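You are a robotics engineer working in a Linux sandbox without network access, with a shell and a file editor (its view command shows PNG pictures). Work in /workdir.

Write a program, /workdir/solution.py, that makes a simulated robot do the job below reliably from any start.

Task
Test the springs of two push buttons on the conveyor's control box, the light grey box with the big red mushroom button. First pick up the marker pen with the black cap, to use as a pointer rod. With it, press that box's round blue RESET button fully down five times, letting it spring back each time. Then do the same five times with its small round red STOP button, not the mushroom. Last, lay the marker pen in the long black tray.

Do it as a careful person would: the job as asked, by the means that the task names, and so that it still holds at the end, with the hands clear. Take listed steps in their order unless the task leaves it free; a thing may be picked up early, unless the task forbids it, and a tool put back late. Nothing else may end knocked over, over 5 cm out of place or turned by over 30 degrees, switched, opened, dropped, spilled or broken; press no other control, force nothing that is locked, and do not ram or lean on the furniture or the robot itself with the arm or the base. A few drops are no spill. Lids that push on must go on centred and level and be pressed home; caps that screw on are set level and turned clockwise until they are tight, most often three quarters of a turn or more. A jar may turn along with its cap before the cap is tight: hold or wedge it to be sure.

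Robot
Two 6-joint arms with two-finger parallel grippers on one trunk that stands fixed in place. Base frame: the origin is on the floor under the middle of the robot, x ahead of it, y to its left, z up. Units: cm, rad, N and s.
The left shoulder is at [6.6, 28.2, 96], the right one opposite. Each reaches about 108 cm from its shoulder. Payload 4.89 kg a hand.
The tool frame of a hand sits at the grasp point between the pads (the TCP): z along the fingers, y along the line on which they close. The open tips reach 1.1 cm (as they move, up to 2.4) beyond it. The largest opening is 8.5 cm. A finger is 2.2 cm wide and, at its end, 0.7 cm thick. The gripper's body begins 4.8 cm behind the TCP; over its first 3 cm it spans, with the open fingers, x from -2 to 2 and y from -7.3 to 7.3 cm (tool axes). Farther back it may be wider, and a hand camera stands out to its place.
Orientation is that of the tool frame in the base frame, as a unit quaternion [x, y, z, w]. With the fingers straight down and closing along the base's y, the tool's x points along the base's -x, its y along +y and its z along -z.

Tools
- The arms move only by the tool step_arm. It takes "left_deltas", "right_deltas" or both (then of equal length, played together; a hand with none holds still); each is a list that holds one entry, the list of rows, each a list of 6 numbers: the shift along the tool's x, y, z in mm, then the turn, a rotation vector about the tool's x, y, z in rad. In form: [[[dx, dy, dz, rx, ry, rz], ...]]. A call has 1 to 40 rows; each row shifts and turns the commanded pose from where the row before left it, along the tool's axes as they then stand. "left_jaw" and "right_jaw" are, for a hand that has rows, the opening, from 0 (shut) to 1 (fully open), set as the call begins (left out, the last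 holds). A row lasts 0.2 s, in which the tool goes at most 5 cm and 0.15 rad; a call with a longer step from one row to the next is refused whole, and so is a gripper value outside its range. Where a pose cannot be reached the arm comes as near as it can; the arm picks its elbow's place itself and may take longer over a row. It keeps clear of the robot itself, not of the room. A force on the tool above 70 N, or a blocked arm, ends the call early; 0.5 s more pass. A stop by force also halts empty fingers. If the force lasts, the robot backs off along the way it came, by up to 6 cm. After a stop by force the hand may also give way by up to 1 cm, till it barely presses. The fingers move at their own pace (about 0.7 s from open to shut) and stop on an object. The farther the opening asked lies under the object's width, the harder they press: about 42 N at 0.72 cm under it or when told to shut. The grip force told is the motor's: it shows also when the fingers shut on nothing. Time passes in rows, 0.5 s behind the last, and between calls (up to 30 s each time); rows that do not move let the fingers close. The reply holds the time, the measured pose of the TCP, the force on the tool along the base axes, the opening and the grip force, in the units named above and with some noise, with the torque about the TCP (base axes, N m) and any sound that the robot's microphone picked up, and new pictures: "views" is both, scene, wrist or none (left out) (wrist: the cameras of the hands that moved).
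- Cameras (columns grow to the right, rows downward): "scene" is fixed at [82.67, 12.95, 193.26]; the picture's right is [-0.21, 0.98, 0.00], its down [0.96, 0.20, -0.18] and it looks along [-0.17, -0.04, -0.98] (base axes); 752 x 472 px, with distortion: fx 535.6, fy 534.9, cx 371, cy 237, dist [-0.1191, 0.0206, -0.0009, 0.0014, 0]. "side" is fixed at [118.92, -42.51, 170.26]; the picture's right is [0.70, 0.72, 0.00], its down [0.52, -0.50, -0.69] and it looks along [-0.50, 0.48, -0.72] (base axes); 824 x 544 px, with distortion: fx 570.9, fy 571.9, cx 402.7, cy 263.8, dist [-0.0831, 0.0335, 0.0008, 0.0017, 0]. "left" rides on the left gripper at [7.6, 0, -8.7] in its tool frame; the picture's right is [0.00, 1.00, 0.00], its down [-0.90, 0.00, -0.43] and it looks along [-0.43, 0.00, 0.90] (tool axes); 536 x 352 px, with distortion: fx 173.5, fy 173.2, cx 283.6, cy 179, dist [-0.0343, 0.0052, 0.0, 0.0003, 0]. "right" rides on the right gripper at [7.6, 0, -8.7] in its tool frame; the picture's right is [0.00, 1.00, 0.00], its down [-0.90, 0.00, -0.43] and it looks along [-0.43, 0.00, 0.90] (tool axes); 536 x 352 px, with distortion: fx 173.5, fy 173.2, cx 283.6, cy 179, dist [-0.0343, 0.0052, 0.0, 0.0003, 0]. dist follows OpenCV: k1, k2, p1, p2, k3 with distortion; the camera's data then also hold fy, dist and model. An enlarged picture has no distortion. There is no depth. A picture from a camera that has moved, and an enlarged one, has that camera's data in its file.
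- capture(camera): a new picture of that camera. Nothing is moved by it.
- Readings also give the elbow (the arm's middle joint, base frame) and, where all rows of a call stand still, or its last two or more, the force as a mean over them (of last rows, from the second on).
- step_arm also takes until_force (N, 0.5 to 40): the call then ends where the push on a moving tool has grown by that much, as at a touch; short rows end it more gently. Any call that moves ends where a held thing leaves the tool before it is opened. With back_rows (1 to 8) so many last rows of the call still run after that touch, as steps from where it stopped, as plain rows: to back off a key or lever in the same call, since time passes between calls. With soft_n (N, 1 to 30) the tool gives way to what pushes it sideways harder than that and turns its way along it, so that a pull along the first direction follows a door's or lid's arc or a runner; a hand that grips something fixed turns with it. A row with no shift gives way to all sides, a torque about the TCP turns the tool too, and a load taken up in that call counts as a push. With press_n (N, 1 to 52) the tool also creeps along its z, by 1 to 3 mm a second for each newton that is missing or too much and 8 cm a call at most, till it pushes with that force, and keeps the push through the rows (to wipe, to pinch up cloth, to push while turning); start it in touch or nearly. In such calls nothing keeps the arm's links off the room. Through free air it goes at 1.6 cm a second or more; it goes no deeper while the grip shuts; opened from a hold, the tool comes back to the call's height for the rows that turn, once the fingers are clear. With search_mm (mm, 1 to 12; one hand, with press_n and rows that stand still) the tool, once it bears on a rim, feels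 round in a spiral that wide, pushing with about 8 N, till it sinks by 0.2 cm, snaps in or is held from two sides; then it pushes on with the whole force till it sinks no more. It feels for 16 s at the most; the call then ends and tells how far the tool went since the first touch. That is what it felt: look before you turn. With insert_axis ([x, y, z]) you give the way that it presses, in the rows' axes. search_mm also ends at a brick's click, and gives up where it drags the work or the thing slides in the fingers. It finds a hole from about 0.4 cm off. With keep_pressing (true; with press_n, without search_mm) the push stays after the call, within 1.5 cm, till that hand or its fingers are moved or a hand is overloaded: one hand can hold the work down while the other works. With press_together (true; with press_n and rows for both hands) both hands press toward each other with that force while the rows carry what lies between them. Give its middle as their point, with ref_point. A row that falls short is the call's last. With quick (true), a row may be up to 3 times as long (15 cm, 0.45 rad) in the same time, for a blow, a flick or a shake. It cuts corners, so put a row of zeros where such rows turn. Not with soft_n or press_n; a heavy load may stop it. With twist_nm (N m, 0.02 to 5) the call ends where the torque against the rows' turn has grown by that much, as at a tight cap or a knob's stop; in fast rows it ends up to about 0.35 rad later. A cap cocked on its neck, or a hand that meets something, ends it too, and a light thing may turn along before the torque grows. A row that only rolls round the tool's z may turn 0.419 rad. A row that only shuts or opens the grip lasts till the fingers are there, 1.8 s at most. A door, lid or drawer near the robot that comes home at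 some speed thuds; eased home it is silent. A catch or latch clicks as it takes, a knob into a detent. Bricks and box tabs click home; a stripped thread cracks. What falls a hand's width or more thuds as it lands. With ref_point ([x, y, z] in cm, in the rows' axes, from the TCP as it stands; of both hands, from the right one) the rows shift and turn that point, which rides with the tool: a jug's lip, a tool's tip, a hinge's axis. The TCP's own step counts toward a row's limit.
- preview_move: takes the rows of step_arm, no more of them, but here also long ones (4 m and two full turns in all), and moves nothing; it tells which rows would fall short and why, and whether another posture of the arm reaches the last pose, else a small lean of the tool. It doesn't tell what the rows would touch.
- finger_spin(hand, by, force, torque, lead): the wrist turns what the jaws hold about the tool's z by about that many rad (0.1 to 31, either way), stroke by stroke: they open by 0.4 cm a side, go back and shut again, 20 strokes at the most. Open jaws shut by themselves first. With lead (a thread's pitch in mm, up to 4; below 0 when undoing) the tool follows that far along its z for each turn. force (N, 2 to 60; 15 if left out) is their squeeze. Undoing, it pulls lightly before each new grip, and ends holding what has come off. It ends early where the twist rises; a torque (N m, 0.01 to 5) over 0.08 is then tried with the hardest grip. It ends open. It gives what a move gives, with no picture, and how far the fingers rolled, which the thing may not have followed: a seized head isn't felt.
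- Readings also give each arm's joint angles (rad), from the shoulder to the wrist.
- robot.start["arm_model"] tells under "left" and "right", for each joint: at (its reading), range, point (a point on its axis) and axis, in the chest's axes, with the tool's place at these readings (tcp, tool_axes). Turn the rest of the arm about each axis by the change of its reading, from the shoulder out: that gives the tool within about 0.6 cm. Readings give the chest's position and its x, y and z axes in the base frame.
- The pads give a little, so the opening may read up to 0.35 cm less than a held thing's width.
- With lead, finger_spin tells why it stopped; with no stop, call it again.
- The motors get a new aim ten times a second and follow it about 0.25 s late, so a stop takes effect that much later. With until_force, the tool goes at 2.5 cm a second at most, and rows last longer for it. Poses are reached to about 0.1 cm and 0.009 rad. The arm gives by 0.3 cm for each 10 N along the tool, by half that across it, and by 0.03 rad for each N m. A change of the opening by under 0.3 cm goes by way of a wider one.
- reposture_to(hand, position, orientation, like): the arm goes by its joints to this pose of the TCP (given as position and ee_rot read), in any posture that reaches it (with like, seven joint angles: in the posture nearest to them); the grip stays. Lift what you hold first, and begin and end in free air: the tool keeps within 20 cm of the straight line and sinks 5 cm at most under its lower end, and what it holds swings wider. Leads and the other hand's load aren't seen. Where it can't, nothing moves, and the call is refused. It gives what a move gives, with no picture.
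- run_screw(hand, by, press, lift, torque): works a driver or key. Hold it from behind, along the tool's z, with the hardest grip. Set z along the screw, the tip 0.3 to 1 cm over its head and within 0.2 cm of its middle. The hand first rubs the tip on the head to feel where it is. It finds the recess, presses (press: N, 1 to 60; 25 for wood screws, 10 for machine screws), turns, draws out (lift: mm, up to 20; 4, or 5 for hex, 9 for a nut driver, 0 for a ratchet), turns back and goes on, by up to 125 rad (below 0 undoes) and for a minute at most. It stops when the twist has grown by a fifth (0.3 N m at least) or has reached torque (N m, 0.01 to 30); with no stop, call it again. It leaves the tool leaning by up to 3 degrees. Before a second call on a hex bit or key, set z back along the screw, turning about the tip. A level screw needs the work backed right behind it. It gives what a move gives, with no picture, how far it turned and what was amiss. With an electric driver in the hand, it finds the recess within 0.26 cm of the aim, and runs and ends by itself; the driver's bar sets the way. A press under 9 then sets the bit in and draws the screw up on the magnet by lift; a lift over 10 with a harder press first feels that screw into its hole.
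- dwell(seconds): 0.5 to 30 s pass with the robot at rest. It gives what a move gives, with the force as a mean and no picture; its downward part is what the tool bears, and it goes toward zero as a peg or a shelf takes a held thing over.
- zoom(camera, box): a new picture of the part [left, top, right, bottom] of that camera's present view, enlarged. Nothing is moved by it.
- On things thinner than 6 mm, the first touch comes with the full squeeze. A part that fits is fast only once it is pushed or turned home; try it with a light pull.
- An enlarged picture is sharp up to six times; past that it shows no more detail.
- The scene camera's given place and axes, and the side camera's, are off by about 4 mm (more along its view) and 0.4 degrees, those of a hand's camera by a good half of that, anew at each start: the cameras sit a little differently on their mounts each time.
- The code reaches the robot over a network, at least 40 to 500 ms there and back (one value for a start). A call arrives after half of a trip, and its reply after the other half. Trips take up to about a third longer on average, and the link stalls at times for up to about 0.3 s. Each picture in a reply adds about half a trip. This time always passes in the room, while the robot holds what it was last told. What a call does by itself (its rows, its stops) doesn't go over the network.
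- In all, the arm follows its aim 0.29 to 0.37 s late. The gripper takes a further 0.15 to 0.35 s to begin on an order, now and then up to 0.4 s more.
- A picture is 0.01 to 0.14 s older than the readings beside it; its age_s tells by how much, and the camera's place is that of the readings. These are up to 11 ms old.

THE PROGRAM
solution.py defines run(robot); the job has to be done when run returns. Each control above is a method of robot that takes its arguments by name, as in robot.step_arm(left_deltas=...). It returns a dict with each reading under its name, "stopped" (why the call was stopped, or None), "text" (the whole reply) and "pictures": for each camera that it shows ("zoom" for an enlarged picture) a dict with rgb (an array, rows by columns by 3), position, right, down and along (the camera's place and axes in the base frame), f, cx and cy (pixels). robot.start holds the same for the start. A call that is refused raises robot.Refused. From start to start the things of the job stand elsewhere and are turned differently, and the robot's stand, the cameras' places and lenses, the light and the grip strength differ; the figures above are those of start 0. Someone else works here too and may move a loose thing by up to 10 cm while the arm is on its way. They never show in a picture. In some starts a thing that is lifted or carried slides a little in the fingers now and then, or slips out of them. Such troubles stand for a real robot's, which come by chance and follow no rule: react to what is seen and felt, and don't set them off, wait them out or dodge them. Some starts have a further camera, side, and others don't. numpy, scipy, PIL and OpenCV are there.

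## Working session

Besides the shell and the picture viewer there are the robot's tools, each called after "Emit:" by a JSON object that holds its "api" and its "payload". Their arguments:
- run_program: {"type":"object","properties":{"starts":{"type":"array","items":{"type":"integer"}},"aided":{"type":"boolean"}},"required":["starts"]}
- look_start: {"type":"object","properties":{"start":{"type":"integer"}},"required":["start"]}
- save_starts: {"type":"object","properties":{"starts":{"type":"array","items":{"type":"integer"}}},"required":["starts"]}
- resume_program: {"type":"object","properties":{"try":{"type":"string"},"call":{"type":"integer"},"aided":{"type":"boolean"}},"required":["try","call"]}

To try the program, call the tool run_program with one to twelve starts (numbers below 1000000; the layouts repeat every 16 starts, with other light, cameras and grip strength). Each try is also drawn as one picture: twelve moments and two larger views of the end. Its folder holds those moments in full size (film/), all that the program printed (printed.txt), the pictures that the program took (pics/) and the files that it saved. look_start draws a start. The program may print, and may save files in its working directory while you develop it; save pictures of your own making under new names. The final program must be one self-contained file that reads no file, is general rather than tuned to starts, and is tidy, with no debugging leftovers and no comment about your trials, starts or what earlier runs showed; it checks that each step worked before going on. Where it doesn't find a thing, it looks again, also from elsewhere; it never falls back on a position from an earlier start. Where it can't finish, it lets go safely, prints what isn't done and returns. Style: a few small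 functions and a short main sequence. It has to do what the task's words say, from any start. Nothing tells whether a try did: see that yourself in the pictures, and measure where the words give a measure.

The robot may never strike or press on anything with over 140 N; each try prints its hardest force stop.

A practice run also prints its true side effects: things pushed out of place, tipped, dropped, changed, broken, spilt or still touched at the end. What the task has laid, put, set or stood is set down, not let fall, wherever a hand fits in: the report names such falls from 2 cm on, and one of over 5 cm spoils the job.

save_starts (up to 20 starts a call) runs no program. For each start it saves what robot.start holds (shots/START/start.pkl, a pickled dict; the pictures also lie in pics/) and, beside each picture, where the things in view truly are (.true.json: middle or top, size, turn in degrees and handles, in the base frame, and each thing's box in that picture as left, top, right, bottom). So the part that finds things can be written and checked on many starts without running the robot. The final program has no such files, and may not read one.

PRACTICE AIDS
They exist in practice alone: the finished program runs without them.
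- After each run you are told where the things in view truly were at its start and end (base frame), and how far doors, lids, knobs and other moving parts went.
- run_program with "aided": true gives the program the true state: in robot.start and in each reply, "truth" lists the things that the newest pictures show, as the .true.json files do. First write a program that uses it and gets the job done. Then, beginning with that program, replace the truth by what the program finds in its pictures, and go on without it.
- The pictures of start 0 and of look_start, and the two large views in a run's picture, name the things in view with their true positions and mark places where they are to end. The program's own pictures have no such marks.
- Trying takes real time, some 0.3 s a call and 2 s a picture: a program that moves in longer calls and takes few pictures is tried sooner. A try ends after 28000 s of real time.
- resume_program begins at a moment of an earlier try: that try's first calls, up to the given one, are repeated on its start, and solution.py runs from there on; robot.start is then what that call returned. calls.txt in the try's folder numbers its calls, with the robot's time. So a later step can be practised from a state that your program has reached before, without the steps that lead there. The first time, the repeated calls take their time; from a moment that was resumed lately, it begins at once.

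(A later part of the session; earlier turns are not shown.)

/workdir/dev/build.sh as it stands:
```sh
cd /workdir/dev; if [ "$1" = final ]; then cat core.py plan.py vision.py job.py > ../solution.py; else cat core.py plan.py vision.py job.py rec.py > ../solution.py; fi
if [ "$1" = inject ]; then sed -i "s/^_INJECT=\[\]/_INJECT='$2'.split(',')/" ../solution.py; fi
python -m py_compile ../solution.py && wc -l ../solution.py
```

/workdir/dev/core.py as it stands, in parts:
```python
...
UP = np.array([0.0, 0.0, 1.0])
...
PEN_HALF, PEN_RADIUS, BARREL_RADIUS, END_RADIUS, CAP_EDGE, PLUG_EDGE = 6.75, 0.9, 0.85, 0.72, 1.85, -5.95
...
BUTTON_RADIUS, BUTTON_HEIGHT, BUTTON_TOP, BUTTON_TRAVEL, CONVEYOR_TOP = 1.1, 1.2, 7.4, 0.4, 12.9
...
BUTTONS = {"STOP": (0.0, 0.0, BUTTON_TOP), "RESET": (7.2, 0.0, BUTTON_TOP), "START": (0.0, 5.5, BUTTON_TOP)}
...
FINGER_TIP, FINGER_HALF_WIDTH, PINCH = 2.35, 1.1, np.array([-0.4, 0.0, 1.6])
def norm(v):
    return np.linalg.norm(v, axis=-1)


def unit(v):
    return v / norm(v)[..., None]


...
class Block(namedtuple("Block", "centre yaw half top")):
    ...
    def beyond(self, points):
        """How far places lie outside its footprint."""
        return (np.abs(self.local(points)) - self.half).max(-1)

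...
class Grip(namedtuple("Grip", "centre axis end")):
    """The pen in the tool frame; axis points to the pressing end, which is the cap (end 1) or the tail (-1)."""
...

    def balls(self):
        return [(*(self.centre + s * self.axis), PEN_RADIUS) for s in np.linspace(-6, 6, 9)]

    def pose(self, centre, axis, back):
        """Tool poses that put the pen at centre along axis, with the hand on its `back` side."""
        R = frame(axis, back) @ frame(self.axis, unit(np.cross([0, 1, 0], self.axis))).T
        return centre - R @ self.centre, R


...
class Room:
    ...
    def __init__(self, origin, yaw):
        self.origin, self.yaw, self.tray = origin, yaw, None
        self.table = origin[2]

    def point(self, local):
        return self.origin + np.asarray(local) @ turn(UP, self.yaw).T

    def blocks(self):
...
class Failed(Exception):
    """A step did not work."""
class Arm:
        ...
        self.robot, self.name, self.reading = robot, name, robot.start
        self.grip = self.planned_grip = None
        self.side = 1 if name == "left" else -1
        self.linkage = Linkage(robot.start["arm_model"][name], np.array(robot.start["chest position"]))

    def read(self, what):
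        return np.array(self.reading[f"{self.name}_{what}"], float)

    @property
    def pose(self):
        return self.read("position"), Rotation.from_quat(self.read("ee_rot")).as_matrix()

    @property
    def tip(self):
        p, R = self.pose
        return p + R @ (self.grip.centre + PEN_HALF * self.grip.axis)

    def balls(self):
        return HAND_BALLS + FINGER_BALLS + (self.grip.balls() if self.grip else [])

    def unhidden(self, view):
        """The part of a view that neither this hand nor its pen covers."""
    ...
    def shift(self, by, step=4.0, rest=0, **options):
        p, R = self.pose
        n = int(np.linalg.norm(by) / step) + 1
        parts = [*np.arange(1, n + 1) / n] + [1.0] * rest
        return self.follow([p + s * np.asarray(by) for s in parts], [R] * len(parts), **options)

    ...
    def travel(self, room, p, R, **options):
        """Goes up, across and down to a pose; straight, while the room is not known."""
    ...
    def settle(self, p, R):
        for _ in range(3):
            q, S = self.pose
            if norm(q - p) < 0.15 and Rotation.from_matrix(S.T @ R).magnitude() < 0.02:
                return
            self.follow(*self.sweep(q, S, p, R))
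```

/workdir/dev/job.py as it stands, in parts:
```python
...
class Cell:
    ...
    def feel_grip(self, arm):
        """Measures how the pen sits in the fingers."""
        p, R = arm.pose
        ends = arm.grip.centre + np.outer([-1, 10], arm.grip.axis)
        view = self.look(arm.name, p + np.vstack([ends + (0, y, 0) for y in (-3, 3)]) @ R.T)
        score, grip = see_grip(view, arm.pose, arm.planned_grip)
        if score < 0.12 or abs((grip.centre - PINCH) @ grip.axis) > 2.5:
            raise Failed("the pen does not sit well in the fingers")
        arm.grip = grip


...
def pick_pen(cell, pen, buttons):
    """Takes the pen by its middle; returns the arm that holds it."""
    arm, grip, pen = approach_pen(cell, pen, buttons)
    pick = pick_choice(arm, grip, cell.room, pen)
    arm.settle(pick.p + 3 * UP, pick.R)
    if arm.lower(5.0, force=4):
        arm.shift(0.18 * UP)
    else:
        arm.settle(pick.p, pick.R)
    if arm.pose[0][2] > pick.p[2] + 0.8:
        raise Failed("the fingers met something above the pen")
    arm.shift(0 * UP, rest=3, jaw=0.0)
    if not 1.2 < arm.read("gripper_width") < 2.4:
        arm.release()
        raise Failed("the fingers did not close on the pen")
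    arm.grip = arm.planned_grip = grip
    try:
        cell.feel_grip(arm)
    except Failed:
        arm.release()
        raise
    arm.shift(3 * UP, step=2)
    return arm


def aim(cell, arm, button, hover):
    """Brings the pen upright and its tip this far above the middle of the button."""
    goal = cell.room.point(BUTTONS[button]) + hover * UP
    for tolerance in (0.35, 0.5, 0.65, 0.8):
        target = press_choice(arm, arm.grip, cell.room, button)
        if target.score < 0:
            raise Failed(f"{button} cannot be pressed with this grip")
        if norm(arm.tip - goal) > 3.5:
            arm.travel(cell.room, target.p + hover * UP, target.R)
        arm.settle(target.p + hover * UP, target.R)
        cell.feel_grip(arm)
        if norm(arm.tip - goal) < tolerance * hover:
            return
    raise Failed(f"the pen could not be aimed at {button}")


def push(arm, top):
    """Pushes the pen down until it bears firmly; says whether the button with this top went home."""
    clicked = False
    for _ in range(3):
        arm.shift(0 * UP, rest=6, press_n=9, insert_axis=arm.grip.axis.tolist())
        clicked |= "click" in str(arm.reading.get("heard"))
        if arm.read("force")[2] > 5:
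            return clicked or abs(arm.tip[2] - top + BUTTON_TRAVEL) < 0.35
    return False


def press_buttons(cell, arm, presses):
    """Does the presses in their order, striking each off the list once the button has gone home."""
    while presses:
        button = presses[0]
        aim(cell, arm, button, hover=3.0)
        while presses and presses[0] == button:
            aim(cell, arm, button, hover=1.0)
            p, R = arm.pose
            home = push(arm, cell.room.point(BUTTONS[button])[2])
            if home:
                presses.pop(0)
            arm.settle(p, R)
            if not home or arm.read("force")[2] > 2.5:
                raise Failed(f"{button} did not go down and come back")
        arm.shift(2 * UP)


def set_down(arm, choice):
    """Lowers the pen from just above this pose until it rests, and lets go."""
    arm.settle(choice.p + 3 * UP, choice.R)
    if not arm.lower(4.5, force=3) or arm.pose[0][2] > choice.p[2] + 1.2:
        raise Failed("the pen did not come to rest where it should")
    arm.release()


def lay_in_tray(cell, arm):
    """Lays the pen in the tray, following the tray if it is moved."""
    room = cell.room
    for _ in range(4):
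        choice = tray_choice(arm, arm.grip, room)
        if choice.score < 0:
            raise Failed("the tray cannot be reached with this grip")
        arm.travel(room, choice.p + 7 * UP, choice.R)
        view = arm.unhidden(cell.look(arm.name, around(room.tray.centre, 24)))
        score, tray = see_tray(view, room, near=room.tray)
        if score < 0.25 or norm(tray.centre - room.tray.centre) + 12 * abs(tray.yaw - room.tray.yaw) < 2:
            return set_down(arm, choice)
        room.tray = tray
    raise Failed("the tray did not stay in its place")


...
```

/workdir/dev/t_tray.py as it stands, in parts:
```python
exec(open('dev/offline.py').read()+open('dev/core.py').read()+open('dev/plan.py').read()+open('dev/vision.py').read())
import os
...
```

```bash
cd /workdir; python - <<'E'
s=open('dev/core.py').read()
s=s.replace('''    def balls(self):
        return [(*(self.centre + s * self.axis), PEN_RADIUS)''','''    @property
    def tip(self):
        return self.centre + PEN_HALF * self.axis

    def balls(self):
        return [(*(self.centre + s * self.axis), PEN_RADIUS)''')
s=s.replace("        return p + R @ (self.grip.centre + PEN_HALF * self.grip.axis)","        return p + R @ self.grip.tip")
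s=s.replace('''        self.origin, self.yaw, self.tray = origin, yaw, None
        self.table = origin[2]
''','''        self.origin, self.yaw, self.tray = origin, yaw, None

    @property
    def table(self):
        return self.origin[2]
''')
open('dev/core.py','w').write(s)
s=open('dev/job.py').read()
s=s.replace('''        if score < 0.12 or abs((grip.centre - PINCH) @ grip.axis) > 2.5:
            raise Failed("the pen does not sit well in the fingers")
        arm.grip = grip
''','''        black_on_black = 0.12 * (self.room.tray.beyond(arm.tip) < 0)
        if score + black_on_black < 0.12 or abs((grip.centre - PINCH) @ grip.axis) > 2.7:
            raise Failed("the pen does not sit well in the fingers")
        if norm(grip.tip - arm.grip.tip) < 1:  # a small change is mostly noise
            grip = Grip((grip.centre + arm.grip.centre) / 2, unit(grip.axis + arm.grip.axis), grip.end)
        arm.grip = grip
''')
s=s.replace("for tolerance in (0.35, 0.5, 0.65, 0.8):","for tolerance in (0.23, 0.3, 0.4, 0.5):")
old=s[s.index("def press_buttons"):s.index("def set_down")]
s=s.replace(old,'''def press_buttons(cell, arm, presses):
    """Does the presses in their order, striking each off the list once the button has gone home."""
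    while presses:
        button = presses[0]
        aim(cell, arm, button, hover=3.5)
        while presses and presses[0] == button:
            aim(cell, arm, button, hover=1.5)
            R = arm.pose[1]
            bottom = cell.room.point(BUTTONS[button])[2] - BUTTON_TRAVEL
            home = push(arm, bottom)
            if home:
                presses.pop(0)
                cell.room.origin[2] += arm.tip[2] - bottom  # touch tells the height better than sight
            arm.settle(arm.pose[0] + (BUTTON_TRAVEL + 1.5) * UP, R)
            if not home or arm.read("force")[2] > 2.5:
                raise Failed(f"{button} did not go down and come back")
        arm.shift(2 * UP)


''')
s=s.replace('''def push(arm, top):
    """Pushes the pen down until it bears firmly; says whether the button with this top went home."""''','''def push(arm, bottom):
    """Pushes the pen down until it bears firmly; says whether the button that ends at this height went home."""''')
s=s.replace("abs(arm.tip[2] - top + BUTTON_TRAVEL) < 0.35","abs(arm.tip[2] - bottom) < 0.35")
s=s.replace("arm.travel(room, choice.p + 7 * UP, choice.R)\n        view","arm.travel(room, choice.p + 5 * UP, choice.R)\n        view")
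s=s.replace("if norm(arm.tip - goal) > 3.5:","if norm(arm.tip - goal) > 3.5:")
open('dev/job.py','w').write(s)
E
sh dev/build.sh; grep -n "press_n" runs/017_start46/log.txt | head -5 | cut -c1-200
```

```text
946 ../solution.py
13:  #24 t=75.5 left 7 {'press_n': 9} p=[79.62, 16.06, 94.43] F=[-0.5, 0.1, 8.2] w=1.67 click  [81.5, 16.2, 93.7] [0.4, -0.0]
15:  #28 t=80.8 left 7 {'press_n': 9} p=[79.67, 16.12, 94.45] F=[-0.2, 0.8, 9.5] w=1.67 click  [81.6, 16.2, 93.7] [0.4, -0.0]
17:  #33 t=87.0 left 7 {'press_n': 9} p=[79.69, 16.04, 94.43] F=[-0.4, 0.5, 9.1] w=1.67 click  [81.6, 16.2, 93.7] [0.4, -0.0]
19:  #38 t=92.9 left 7 {'press_n': 9} p=[79.58, 16.09, 94.44] F=[-0.7, 0.3, 8.2] w=1.67 click  [81.5, 16.2, 93.7] [0.4, -0.0]
21:  #43 t=99.0 left 7 {'press_n': 9} p=[79.61, 16.06, 94.44] F=[-0.1, 0.5, 8.8] w=1.67 click  [81.5, 16.2, 93.7] [0.4, -0.0]
```

```bash
cd /workdir; python - <<'E'
s=open('dev/core.py').read()
s=s.replace('''    def point(self, local):''','''    def correct_height(self, by):
        self.origin = self.origin + by * UP
        self.tray = self.tray._replace(centre=self.tray.centre + by * UP)

    def point(self, local):''')
open('dev/core.py','w').write(s)
s=open('dev/job.py').read()
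s=s.replace("cell.room.origin[2] += arm.tip[2] - bottom  # touch tells the height better than sight","cell.room.correct_height(arm.tip[2] - bottom)  # touch tells it better than sight")
s=s.replace("if arm.pose[0][2] > pick.p[2] + 0.8:","if arm.pose[0][2] > pick.p[2] + 1.2:")
open('dev/job.py','w').write(s)
E
sh dev/build.sh; grep -n "see_pen right 0.27" -B4 -A3 runs/017_start44/log.txt | cut -c1-200; grep "see_pen" runs/017_start45/log.txt | cut -c1-200
```

```text
950 ../solution.py
3-#7 see_box left 0.82 err [-0.01, 0.39, -0.13] yaw -0.2 at [73.99, 21.39, 79.87] (1.0s)
4-#9 see_tray scene 0.56 err [-0.3, -0.09, -0.02] 0.0 at [80.2, -11.3, 80.0] 144 (6.0s)
5-#10 see_pen scene 0.67 err [0.35, 0.08, -0.02] -1.3 pitch -0.0 true [50.4, 25.9, 80.9] -40.0 0 at [50.8, 26.0, 80.9] [0.75, -0.66, -0.0] (8.6s)
6-  #11 t=49.6 right 33 {'right_jaw': 0.47058823529411764} p=[49.59, 26.53, 89.45] F=[0.5, 0.3, 0.5] w=4.03   [47.2, 31.1, 80.9] 
7:#12 see_pen right 0.27 err [6.68, -6.13, -0.02] 176.0 pitch -0.0 true [46.2, 32.7, 80.9] -39.0 0 at [52.9, 26.6, 80.9] [-0.73, 0.68, -0.0] (2.5s)
8->>> Trying again: the pen was not where it had been seen
9-#14 see_tray scene 0.57 err [-0.35, -0.05, -0.02] 0.1 at [80.2, -11.2, 80.0] 144 (5.3s)
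10-#15 see_pen scene 0.68 err [0.38, -0.03, -0.02] 0.1 pitch -0.0 true [46.1, 32.7, 80.9] -39.0 0 at [46.5, 32.7, 80.9] [0.78, -0.63, -0.0] (4.0s)
#10 see_pen scene 0.41 err [-0.06, -0.16, -0.85] 1.5 pitch 0.0 true [55.0, -1.1, 80.9] -171.0 0 at [54.9, -1.3, 80.1] [-0.98, -0.18, 0.0] (8.3s)
#11 see_pen side 0.59 err [-0.55, -1.16, -0.85] 1.4 pitch -0.0 true [55.0, -1.1, 80.9] -171.0 0 at [54.5, -2.3, 80.1] [-0.98, -0.18, -0.0] (4.7s)
#13 see_pen left 0.56 err [-0.44, -0.19, -0.71] -0.5 pitch -4.9 true [55.0, -1.1, 80.9] -171.0 0 at [54.6, -1.3, 80.2] [-0.99, -0.15, -0.09] (1.5s)
#90 see_pen scene 0.70 err [0.24, -0.24, -0.85] 6.4 pitch -0.0 true [77.4, -23.1, 81.3] -63.0 0 at [77.6, -23.3, 80.5] [0.55, -0.84, -0.0] (3.6s)
```

Emit:
{"api": "run_program", "payload": {"starts": [48,49,50,51,52,53,54,55,56,57,58,59], "aided": true}}

```text
start 48: the program ran to its end; ended at 168 s after 83 calls; force stops 0; side effects: none; picture: runs/018_start48/film.png
truly, at the start (base frame, cm): marker pen middle [66.4, 18.2, 80.9], turned 37.0 degrees; reset button middle [91.2, 16.0, 86.8], slid to -0.0 (shut 0.0, open 0.4); belt stop button middle [84.0, 16.0, 86.8], slid to -0.0 (shut 0.0, open 0.4); black parts tray top [84.0, -19.9, 80.4], turned 127.0 degrees
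truly, at the end (base frame, cm): marker pen middle [83.5, -19.8, 81.3], turned -52.0 degrees; reset button middle [91.2, 16.0, 86.8], slid to -0.0 (shut 0.0, open 0.4); belt stop button middle [84.0, 16.0, 86.8], slid to -0.0 (shut 0.0, open 0.4); black parts tray top [84.0, -19.9, 80.4], turned 127.0 degrees; radio module middle [55.4, -45.0, 81.5], turned -90.0 degrees
truly, parts that move: reset button slides from 0 (shut) to 4 (open) mm: -0 at the start, -0 to 4 on the way, -0 at the end; belt stop button slides from 0 (shut) to 4 (open) mm: -0 at the start, -0 to 4 on the way, -0 at the end; belt direction switch turns from -25 (shut) to 25 (open) degrees: -25 at the start, -25 to -25 on the way, -25 at the end; belt start button slides from 0 (shut) to 4 (open) mm: -0 at the start, -0 to -0 on the way, -0 at the end; main switch turns from 0 (shut) to 90 (open) degrees: 90 at the start, 90 to 90 on the way, 90 at the end; shuttle switch turns from -25 (shut) to 25 (open) degrees: -25 at the start, -25 to -25 on the way, -25 at the end; belt speed dial turns from 0 (shut) to 180 (open) degrees: 90 at the start, 90 to 90 on the way, 90 at the end; emergency stop button slides from 0 (shut) to 8 (open) mm: 0 at the start, 0 to 0 on the way, 0 at the end
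Done.

start 49: the program ran to its end; ended at 162 s after 77 calls; force stops 0; side effects: none; picture: runs/018_start49/film.png
truly, at the start (base frame, cm): marker pen middle [64.7, 20.6, 80.9], turned -145.0 degrees; reset button middle [91.2, 16.0, 86.8], slid to -0.0 (shut 0.0, open 0.4); belt stop button middle [84.0, 16.0, 86.8], slid to -0.0 (shut 0.0, open 0.4); black parts tray top [63.6, -16.2, 80.4], turned 79.0 degrees
truly, at the end (base frame, cm): marker pen middle [63.0, -16.5, 81.3], turned -113.0 degrees; reset button middle [91.2, 16.0, 86.8], slid to -0.0 (shut 0.0, open 0.4); belt stop button middle [84.0, 16.0, 86.8], slid to -0.0 (shut 0.0, open 0.4); black parts tray top [63.6, -16.2, 80.4], turned 79.0 degrees
truly, parts that move: reset button slides from 0 (shut) to 4 (open) mm: -0 at the start, -0 to 4 on the way, -0 at the end; belt stop button slides from 0 (shut) to 4 (open) mm: -0 at the start, -0 to 4 on the way, -0 at the end; belt direction switch turns from -25 (shut) to 25 (open) degrees: -25 at the start, -25 to -25 on the way, -25 at the end; belt start button slides from 0 (shut) to 4 (open) mm: -0 at the start, -0 to -0 on the way, -0 at the end; shuttle switch turns from -25 (shut) to 25 (open) degrees: -25 at the start, -25 to -25 on the way, -25 at the end; main switch turns from 0 (shut) to 90 (open) degrees: 90 at the start, 90 to 90 on the way, 90 at the end; belt speed dial turns from 0 (shut) to 180 (open) degrees: 90 at the start, 90 to 90 on the way, 90 at the end; emergency stop button slides from 0 (shut) to 8 (open) mm: 0 at the start, 0 to 0 on the way, 0 at the end
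Done.

start 50: the program ran to its end; ended at 173 s after 79 calls; force stops 0; side effects: none; picture: runs/018_start50/film.png
truly, at the start (base frame, cm): marker pen middle [47.8, 2.3, 80.9], turned 69.0 degrees; reset button middle [86.2, 21.0, 86.8], slid to -0.0 (shut 0.0, open 0.4); belt stop button middle [79.0, 21.0, 86.8], slid to -0.0 (shut 0.0, open 0.4); black parts tray top [76.4, -19.7, 80.4], turned 119.0 degrees; main switch middle [79.5, 33.5, 87.4], turned to 90.0 degrees (shut 0.0, open 90.0); kitchen scale tare button middle [76.4, 44.5, 81.9], slid to -0.0 (shut 0.0, open 0.2); belt start button middle [79.0, 26.5, 86.8], slid to -0.0 (shut 0.0, open 0.4); emergency stop button middle [88.5, 33.5, 88.9], slid to 0.0 (shut 0.0, open 0.8); kitchen scale middle [85.0, 50.0, 80.9], turned -90.0 degrees; belt speed dial middle [86.2, 26.5, 87.2], turned to 90.0 degrees (shut 0.0, open 180.0); belt direction switch middle [77.8, 15.0, 88.6], turned to -25.0 degrees (shut -25.0, open 25.0)
truly, at the end (base frame, cm): marker pen middle [75.9, -19.8, 81.3], turned -61.0 degrees; reset button middle [86.2, 21.0, 86.8], slid to -0.0 (shut 0.0, open 0.4); belt stop button middle [79.0, 21.0, 86.8], slid to -0.0 (shut 0.0, open 0.4); black parts tray top [76.4, -19.7, 80.4], turned 119.0 degrees; radio module middle [52.8, -40.0, 81.5], turned -90.0 degrees
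truly, parts that move: reset button slides from 0 (shut) to 4 (open) mm: -0 at the start, -0 to 4 on the way, -0 at the end; belt stop button slides from 0 (shut) to 4 (open) mm: -0 at the start, -0 to 4 on the way, -0 at the end; main switch turns from 0 (shut) to 90 (open) degrees: 90 at the start, 90 to 90 on the way, 90 at the end; kitchen scale tare button slides from 0 (shut) to 2 (open) mm: -0 at the start, -0 to -0 on the way, -0 at the end; belt start button slides from 0 (shut) to 4 (open) mm: -0 at the start, -0 to -0 on the way, -0 at the end; emergency stop button slides from 0 (shut) to 8 (open) mm: 0 at the start, 0 to 0 on the way, 0 at the end; belt speed dial turns from 0 (shut) to 180 (open) degrees: 90 at the start, 90 to 90 on the way, 90 at the end; belt direction switch turns from -25 (shut) to 25 (open) degrees: -25 at the start, -25 to -25 on the way, -25 at the end
Done.

start 51: the program ran to its end; ended at 213 s after 94 calls; force stops 0; side effects: none; picture: runs/018_start51/film.png
truly, at the start (base frame, cm): marker pen middle [65.2, -28.5, 80.9], turned -37.0 degrees; reset button middle [86.2, 21.0, 86.8], slid to -0.0 (shut 0.0, open 0.4); belt stop button middle [79.0, 21.0, 86.8], slid to -0.0 (shut 0.0, open 0.4); black parts tray top [96.1, -14.6, 93.2], turned 76.0 degrees; belt start button middle [79.0, 26.5, 86.8], slid to -0.0 (shut 0.0, open 0.4); main switch middle [79.5, 33.5, 87.4], turned to 90.0 degrees (shut 0.0, open 90.0); belt direction switch middle [77.8, 15.0, 88.6], turned to -25.0 degrees (shut -25.0, open 25.0); belt speed dial middle [86.2, 26.5, 87.2], turned to 90.0 degrees (shut 0.0, open 180.0); kitchen scale tare button middle [76.4, 44.5, 81.9], slid to -0.0 (shut 0.0, open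 0.2); radio module middle [63.0, -46.8, 81.5], turned -90.0 degrees; shuttle switch middle [85.3, 15.0, 88.6], turned to -25.0 degrees (shut -25.0, open 25.0); emergency stop button middle [88.5, 33.5, 88.9], slid to 0.0 (shut 0.0, open 0.8)
truly, at the end (base frame, cm): marker pen middle [93.8, -13.0, 93.8], turned 65.0 degrees; reset button middle [86.2, 21.0, 86.8], slid to -0.0 (shut 0.0, open 0.4); belt stop button middle [79.0, 21.0, 86.8], slid to -0.0 (shut 0.0, open 0.4); black parts tray top [96.1, -14.6, 93.2], turned 76.0 degrees
truly, parts that move: reset button slides from 0 (shut) to 4 (open) mm: -0 at the start, -0 to 4 on the way, -0 at the end; belt stop button slides from 0 (shut) to 4 (open) mm: -0 at the start, -0 to 4 on the way, -0 at the end; belt start button slides from 0 (shut) to 4 (open) mm: -0 at the start, -0 to -0 on the way, -0 at the end; main switch turns from 0 (shut) to 90 (open) degrees: 90 at the start, 90 to 90 on the way, 90 at the end; belt direction switch turns from -25 (shut) to 25 (open) degrees: -25 at the start, -25 to -25 on the way, -25 at the end; belt speed dial turns from 0 (shut) to 180 (open) degrees: 90 at the start, 90 to 90 on the way, 90 at the end; kitchen scale tare button slides from 0 (shut) to 2 (open) mm: -0 at the start, -0 to -0 on the way, -0 at the end; shuttle switch turns from -25 (shut) to 25 (open) degrees: -25 at the start, -25 to -25 on the way, -25 at the end
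Trying again: the fingers did not close on the pen
Done.

start 52: the program ran to its end; ended at 220 s after 91 calls; force stops 0; side effects: none; picture: runs/018_start52/film.png
truly, at the start (base frame, cm): marker pen middle [62.9, -0.9, 80.9], turned -19.0 degrees; reset button middle [81.2, 11.0, 86.8], slid to -0.0 (shut 0.0, open 0.4); belt stop button middle [74.0, 11.0, 86.8], slid to -0.0 (shut 0.0, open 0.4); black parts tray top [78.6, -15.6, 80.4], turned -167.0 degrees; main switch middle [74.5, 23.5, 87.4], turned to 90.0 degrees (shut 0.0, open 90.0); kitchen scale tare button middle [71.4, 34.5, 81.9], slid to -0.0 (shut 0.0, open 0.2); emergency stop button middle [83.5, 23.5, 88.9], slid to 0.0 (shut 0.0, open 0.8); belt start button middle [74.0, 16.5, 86.8], slid to -0.0 (shut 0.0, open 0.4); kitchen scale middle [80.0, 40.0, 80.9], turned -90.0 degrees; belt speed dial middle [81.2, 16.5, 87.2], turned to 90.0 degrees (shut 0.0, open 180.0); batch card middle [76.0, 59.0, 80.0], turned -5.0 degrees; belt direction switch middle [72.8, 5.0, 88.6], turned to -25.0 degrees (shut -25.0, open 25.0)
truly, at the end (base frame, cm): marker pen middle [74.0, -15.9, 81.3], turned 37.0 degrees; reset button middle [81.2, 11.0, 86.8], slid to -0.0 (shut 0.0, open 0.4); belt stop button middle [74.0, 11.0, 86.8], slid to -0.0 (shut 0.0, open 0.4); black parts tray top [78.6, -15.6, 80.4], turned -167.0 degrees; radio module middle [58.0, -46.5, 81.5], turned -90.0 degrees
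truly, parts that move: reset button slides from 0 (shut) to 4 (open) mm: -0 at the start, -0 to 4 on the way, -0 at the end; belt stop button slides from 0 (shut) to 4 (open) mm: -0 at the start, -0 to 4 on the way, -0 at the end; main switch turns from 0 (shut) to 90 (open) degrees: 90 at the start, 90 to 90 on the way, 90 at the end; kitchen scale tare button slides from 0 (shut) to 2 (open) mm: -0 at the start, -0 to -0 on the way, -0 at the end; emergency stop button slides from 0 (shut) to 8 (open) mm: 0 at the start, 0 to 0 on the way, 0 at the end; belt start button slides from 0 (shut) to 4 (open) mm: -0 at the start, -0 to -0 on the way, -0 at the end; belt speed dial turns from 0 (shut) to 180 (open) degrees: 90 at the start, 90 to 90 on the way, 90 at the end; belt direction switch turns from -25 (shut) to 25 (open) degrees: -25 at the start, -25 to -25 on the way, -25 at the end
Trying again: the fingers met something above the pen
Done.

start 53: the program ran to its end; ended at 210 s after 91 calls; force stops 0; side effects: none; picture: runs/018_start53/film.png
truly, at the start (base frame, cm): marker pen middle [67.6, 10.2, 80.9], turned -100.0 degrees; reset button middle [86.2, 16.0, 86.8], slid to -0.0 (shut 0.0, open 0.4); belt stop button middle [79.0, 16.0, 86.8], slid to -0.0 (shut 0.0, open 0.4); black parts tray top [72.3, -20.5, 80.4], turned -123.0 degrees; parts tray middle [72.3, -20.5, 81.1], turned -123.0 degrees; main switch middle [79.5, 28.5, 87.4], turned to 90.0 degrees (shut 0.0, open 90.0); belt start button middle [79.0, 21.5, 86.8], slid to -0.0 (shut 0.0, open 0.4); belt direction switch middle [77.8, 10.0, 88.6], turned to -25.0 degrees (shut -25.0, open 25.0); kitchen scale tare button middle [76.4, 39.5, 81.9],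 slid to -0.0 (shut 0.0, open 0.2); radio module middle [48.6, -45.0, 81.5], turned -90.0 degrees
truly, at the end (base frame, cm): marker pen middle [72.4, -20.3, 81.4], turned -98.0 degrees; reset button middle [86.2, 16.0, 86.8], slid to -0.0 (shut 0.0, open 0.4); belt stop button middle [79.0, 16.0, 86.8], slid to -0.0 (shut 0.0, open 0.4); black parts tray top [72.3, -20.5, 80.4], turned -123.0 degrees; radio module middle [48.6, -45.0, 81.5], turned -90.0 degrees
truly, parts that move: reset button slides from 0 (shut) to 4 (open) mm: -0 at the start, -0 to 4 on the way, -0 at the end; belt stop button slides from 0 (shut) to 4 (open) mm: -0 at the start, -0 to 4 on the way, -0 at the end; main switch turns from 0 (shut) to 90 (open) degrees: 90 at the start, 90 to 90 on the way, 90 at the end; belt start button slides from 0 (shut) to 4 (open) mm: -0 at the start, -0 to -0 on the way, -0 at the end; belt direction switch turns from -25 (shut) to 25 (open) degrees: -25 at the start, -25 to -25 on the way, -25 at the end; kitchen scale tare button slides from 0 (shut) to 2 (open) mm: -0 at the start, -0 to -0 on the way, -0 at the end; shuttle switch turns from -25 (shut) to 25 (open) degrees: -25 at the start, -25 to -25 on the way, -25 at the end; belt speed dial turns from 0 (shut) to 180 (open) degrees: 90 at the start, 90 to 90 on the way, 90 at the end
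Trying again: the fingers did not close on the pen
Done.

start 54: the program ran to its end; ended at 174 s after 81 calls; force stops 0; side effects: none; picture: runs/018_start54/film.png
truly, at the start (base frame, cm): marker pen middle [58.4, -3.1, 80.9], turned 114.0 degrees; reset button middle [86.2, 16.0, 86.8], slid to -0.0 (shut 0.0, open 0.4); belt stop button middle [79.0, 16.0, 86.8], slid to -0.0 (shut 0.0, open 0.4); black parts tray top [60.3, -21.9, 80.4], turned 167.0 degrees; parts tray middle [60.3, -21.9, 81.1], turned 167.0 degrees; main switch middle [79.5, 28.5, 87.4], turned to 90.0 degrees (shut 0.0, open 90.0); kitchen scale tare button middle [76.4, 39.5, 81.9], slid to -0.0 (shut 0.0, open 0.2); belt start button middle [79.0, 21.5, 86.8], slid to -0.0 (shut 0.0, open 0.4); emergency stop button middle [88.5, 28.5, 88.9], slid to 0.0 (shut 0.0, open 0.8); belt direction switch middle [77.8, 10.0, 88.6], turned to -25.0 degrees (shut -25.0, open 25.0); belt speed dial middle [86.2, 21.5, 87.2], turned to 90.0 degrees (shut 0.0, open 180.0)
truly, at the end (base frame, cm): marker pen middle [60.0, -22.3, 81.3], turned -1.0 degrees; reset button middle [86.2, 16.0, 86.8], slid to -0.0 (shut 0.0, open 0.4); belt stop button middle [79.0, 16.0, 86.8], slid to -0.0 (shut 0.0, open 0.4); black parts tray top [60.3, -21.9, 80.4], turned 167.0 degrees; radio module middle [63.0, -49.9, 81.5], turned -90.0 degrees
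truly, parts that move: reset button slides from 0 (shut) to 4 (open) mm: -0 at the start, -0 to 4 on the way, -0 at the end; belt stop button slides from 0 (shut) to 4 (open) mm: -0 at the start, -0 to 4 on the way, -0 at the end; main switch turns from 0 (shut) to 90 (open) degrees: 90 at the start, 90 to 90 on the way, 90 at the end; kitchen scale tare button slides from 0 (shut) to 2 (open) mm: -0 at the start, -0 to -0 on the way, -0 at the end; belt start button slides from 0 (shut) to 4 (open) mm: -0 at the start, -0 to -0 on the way, -0 at the end; emergency stop button slides from 0 (shut) to 8 (open) mm: 0 at the start, 0 to 0 on the way, 0 at the end; belt direction switch turns from -25 (shut) to 25 (open) degrees: -25 at the start, -25 to -25 on the way, -25 at the end; belt speed dial turns from 0 (shut) to 180 (open) degrees: 90 at the start, 90 to 90 on the way, 90 at the end
Done.

start 55: the program ran to its end; ended at 174 s after 80 calls; force stops 0; side effects: none; picture: runs/018_start55/film.png
truly, at the start (base frame, cm): marker pen middle [62.1, -17.1, 80.9], turned -85.0 degrees; reset button middle [91.2, 16.0, 86.8], slid to -0.0 (shut 0.0, open 0.4); belt stop button middle [84.0, 16.0, 86.8], slid to -0.0 (shut 0.0, open 0.4); black parts tray top [83.8, -9.0, 80.4], turned 89.0 degrees
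truly, at the end (base frame, cm): marker pen middle [83.6, -9.1, 81.3], turned -80.0 degrees; reset button middle [91.2, 16.0, 86.8], slid to -0.0 (shut 0.0, open 0.4); belt stop button middle [84.0, 16.0, 86.8], slid to -0.0 (shut 0.0, open 0.4); black parts tray top [83.8, -9.0, 80.4], turned 89.0 degrees; radio module middle [58.8, -45.0, 81.5], turned -90.0 degrees
truly, parts that move: reset button slides from 0 (shut) to 4 (open) mm: -0 at the start, -0 to 4 on the way, -0 at the end; belt stop button slides from 0 (shut) to 4 (open) mm: -0 at the start, -0 to 4 on the way, -0 at the end; belt start button slides from 0 (shut) to 4 (open) mm: -0 at the start, -0 to -0 on the way, -0 at the end; belt direction switch turns from -25 (shut) to 25 (open) degrees: -25 at the start, -25 to -25 on the way, -25 at the end; main switch turns from 0 (shut) to 90 (open) degrees: 90 at the start, 90 to 90 on the way, 90 at the end; belt speed dial turns from 0 (shut) to 180 (open) degrees: 90 at the start, 90 to 90 on the way, 90 at the end; shuttle switch turns from -25 (shut) to 25 (open) degrees: -25 at the start, -25 to -25 on the way, -25 at the end; emergency stop button slides from 0 (shut) to 8 (open) mm: 0 at the start, 0 to 0 on the way, 0 at the end
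Done.

start 56: the program ran to its end; ended at 201 s after 86 calls; force stops 0; side effects: none; picture: runs/018_start56/film.png
truly, at the start (base frame, cm): marker pen middle [52.2, -12.8, 80.9], turned 54.0 degrees; reset button middle [81.2, 21.0, 86.8], slid to -0.0 (shut 0.0, open 0.4); belt stop button middle [74.0, 21.0, 86.8], slid to -0.0 (shut 0.0, open 0.4); black parts tray top [76.7, -9.0, 80.4], turned -77.0 degrees; main switch middle [74.5, 33.5, 87.4], turned to 90.0 degrees (shut 0.0, open 90.0); belt start button middle [74.0, 26.5, 86.8], slid to -0.0 (shut 0.0, open 0.4); emergency stop button middle [83.5, 33.5, 88.9], slid to 0.0 (shut 0.0, open 0.8); kitchen scale tare button middle [71.4, 44.5, 81.9], slid to -0.0 (shut 0.0, open 0.2); belt speed dial middle [81.2, 26.5, 87.2], turned to 90.0 degrees (shut 0.0, open 180.0); belt direction switch middle [72.8, 15.0, 88.6], turned to -25.0 degrees (shut -25.0, open 25.0); shuttle switch middle [80.3, 15.0, 88.6], turned to -25.0 degrees (shut -25.0, open 25.0); kitchen scale middle [80.0, 50.0, 80.9], turned -90.0 degrees
truly, at the end (base frame, cm): marker pen middle [74.7, -7.5, 81.2], turned -66.0 degrees; reset button middle [81.2, 21.0, 86.8], slid to -0.0 (shut 0.0, open 0.4); belt stop button middle [74.0, 21.0, 86.8], slid to -0.0 (shut 0.0, open 0.4); black parts tray top [76.7, -9.0, 80.4], turned -77.0 degrees
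truly, parts that move: reset button slides from 0 (shut) to 4 (open) mm: -0 at the start, -0 to 4 on the way, -0 at the end; belt stop button slides from 0 (shut) to 4 (open) mm: -0 at the start, -0 to 4 on the way, -0 at the end; main switch turns from 0 (shut) to 90 (open) degrees: 90 at the start, 90 to 90 on the way, 90 at the end; belt start button slides from 0 (shut) to 4 (open) mm: -0 at the start, -0 to -0 on the way, -0 at the end; emergency stop button slides from 0 (shut) to 8 (open) mm: 0 at the start, 0 to 0 on the way, 0 at the end; kitchen scale tare button slides from 0 (shut) to 2 (open) mm: -0 at the start, -0 to -0 on the way, -0 at the end; belt speed dial turns from 0 (shut) to 180 (open) degrees: 90 at the start, 90 to 90 on the way, 90 at the end; belt direction switch turns from -25 (shut) to 25 (open) degrees: -25 at the start, -25 to -25 on the way, -25 at the end
Trying again: the pen was not where it had been seen
Done.

start 57: the program ran to its end; ended at 169 s after 79 calls; force stops 0; side effects: none; picture: runs/018_start57/film.png
truly, at the start (base frame, cm): marker pen middle [50.8, 12.1, 80.9], turned 8.0 degrees; reset button middle [86.2, 16.0, 86.8], slid to -0.0 (shut 0.0, open 0.4); belt stop button middle [79.0, 16.0, 86.8], slid to -0.0 (shut 0.0, open 0.4); black parts tray top [99.0, -20.4, 93.3], turned -10.0 degrees; main switch middle [79.5, 28.5, 87.4], turned to 90.0 degrees (shut 0.0, open 90.0); belt start button middle [79.0, 21.5, 86.8], slid to -0.0 (shut 0.0, open 0.4); kitchen scale tare button middle [76.4, 39.5, 81.9], slid to -0.0 (shut 0.0, open 0.2); belt direction switch middle [77.8, 10.0, 88.6], turned to -25.0 degrees (shut -25.0, open 25.0); emergency stop button middle [88.5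, 28.5, 88.9], slid to 0.0 (shut 0.0, open 0.8); belt speed dial middle [86.2, 21.5, 87.2], turned to 90.0 degrees (shut 0.0, open 180.0)
truly, at the end (base frame, cm): marker pen middle [99.4, -20.7, 94.2], turned -22.0 degrees; reset button middle [86.2, 16.0, 86.8], slid to -0.0 (shut 0.0, open 0.4); belt stop button middle [79.0, 16.0, 86.8], slid to -0.0 (shut 0.0, open 0.4); black parts tray top [99.0, -20.4, 93.3], turned -10.0 degrees; radio module middle [63.0, -50.5, 81.5], turned -90.0 degrees
truly, parts that move: reset button slides from 0 (shut) to 4 (open) mm: -0 at the start, -0 to 4 on the way, -0 at the end; belt stop button slides from 0 (shut) to 4 (open) mm: -0 at the start, -0 to 4 on the way, -0 at the end; main switch turns from 0 (shut) to 90 (open) degrees: 90 at the start, 90 to 90 on the way, 90 at the end; belt start button slides from 0 (shut) to 4 (open) mm: -0 at the start, -0 to -0 on the way, -0 at the end; kitchen scale tare button slides from 0 (shut) to 2 (open) mm: -0 at the start, -0 to -0 on the way, -0 at the end; belt direction switch turns from -25 (shut) to 25 (open) degrees: -25 at the start, -25 to -25 on the way, -25 at the end; emergency stop button slides from 0 (shut) to 8 (open) mm: 0 at the start, 0 to 0 on the way, 0 at the end; belt speed dial turns from 0 (shut) to 180 (open) degrees: 90 at the start, 90 to 90 on the way, 90 at the end
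Done.

start 58: the program ran to its end; ended at 166 s after 86 calls; force stops 0; side effects: none; picture: runs/018_start58/film.png
truly, at the start (base frame, cm): marker pen middle [59.9, 22.1, 80.9], turned 9.0 degrees; reset button middle [86.2, 21.0, 86.8], slid to -0.0 (shut 0.0, open 0.4); belt stop button middle [79.0, 21.0, 86.8], slid to -0.0 (shut 0.0, open 0.4); black parts tray top [57.0, 2.0, 80.4], turned 1.0 degrees; parts tray middle [57.0, 2.0, 81.1], turned 1.0 degrees
truly, at the end (base frame, cm): marker pen middle [56.7, 1.3, 81.3], turned 169.0 degrees; reset button middle [86.2, 21.0, 86.8], slid to -0.0 (shut 0.0, open 0.4); belt stop button middle [79.0, 21.0, 86.8], slid to -0.0 (shut 0.0, open 0.4); black parts tray top [57.0, 2.0, 80.4], turned 1.0 degrees; radio module middle [49.5, -40.0, 81.5], turned -90.0 degrees
truly, parts that move: reset button slides from 0 (shut) to 4 (open) mm: -0 at the start, -0 to 4 on the way, -0 at the end; belt stop button slides from 0 (shut) to 4 (open) mm: -0 at the start, -0 to 4 on the way, -0 at the end; belt direction switch turns from -25 (shut) to 25 (open) degrees: -25 at the start, -25 to -25 on the way, -25 at the end; belt start button slides from 0 (shut) to 4 (open) mm: -0 at the start, -0 to -0 on the way, -0 at the end; shuttle switch turns from -25 (shut) to 25 (open) degrees: -25 at the start, -25 to -25 on the way, -25 at the end; main switch turns from 0 (shut) to 90 (open) degrees: 90 at the start, 90 to 90 on the way, 90 at the end; belt speed dial turns from 0 (shut) to 180 (open) degrees: 90 at the start, 90 to 90 on the way, 90 at the end; emergency stop button slides from 0 (shut) to 8 (open) mm: 0 at the start, 0 to 0 on the way, 0 at the end
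Done.

start 59: the program ran to its end; ended at 179 s after 79 calls; force stops 0; side effects: none; picture: runs/018_start59/film.png
truly, at the start (base frame, cm): marker pen middle [64.7, -7.5, 80.9], turned -154.0 degrees; reset button middle [91.2, 21.0, 86.8], slid to -0.0 (shut 0.0, open 0.4); belt stop button middle [84.0, 21.0, 86.8], slid to -0.0 (shut 0.0, open 0.4); black parts tray top [86.9, -11.8, 80.4], turned -82.0 degrees; main switch middle [84.5, 33.5, 87.4], turned to 90.0 degrees (shut 0.0, open 90.0); belt start button middle [84.0, 26.5, 86.8], slid to -0.0 (shut 0.0, open 0.4)
truly, at the end (base frame, cm): marker pen middle [85.9, -11.0, 81.3], turned -69.0 degrees; reset button middle [91.2, 21.0, 86.8], slid to -0.0 (shut 0.0, open 0.4); belt stop button middle [84.0, 21.0, 86.8], slid to -0.0 (shut 0.0, open 0.4); black parts tray top [86.9, -11.8, 80.4], turned -82.0 degrees
truly, parts that move: reset button slides from 0 (shut) to 4 (open) mm: -0 at the start, -0 to 4 on the way, -0 at the end; belt stop button slides from 0 (shut) to 4 (open) mm: -0 at the start, -0 to 4 on the way, -0 at the end; main switch turns from 0 (shut) to 90 (open) degrees: 90 at the start, 90 to 90 on the way, 90 at the end; belt start button slides from 0 (shut) to 4 (open) mm: -0 at the start, -0 to -0 on the way, -0 at the end; belt direction switch turns from -25 (shut) to 25 (open) degrees: -25 at the start, -25 to -25 on the way, -25 at the end; shuttle switch turns from -25 (shut) to 25 (open) degrees: -25 at the start, -25 to -25 on the way, -25 at the end; belt speed dial turns from 0 (shut) to 180 (open) degrees: 90 at the start, 90 to 90 on the way, 90 at the end; emergency stop button slides from 0 (shut) to 8 (open) mm: 0 at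 the start, 0 to 0 on the way, 0 at the end
Done.
```

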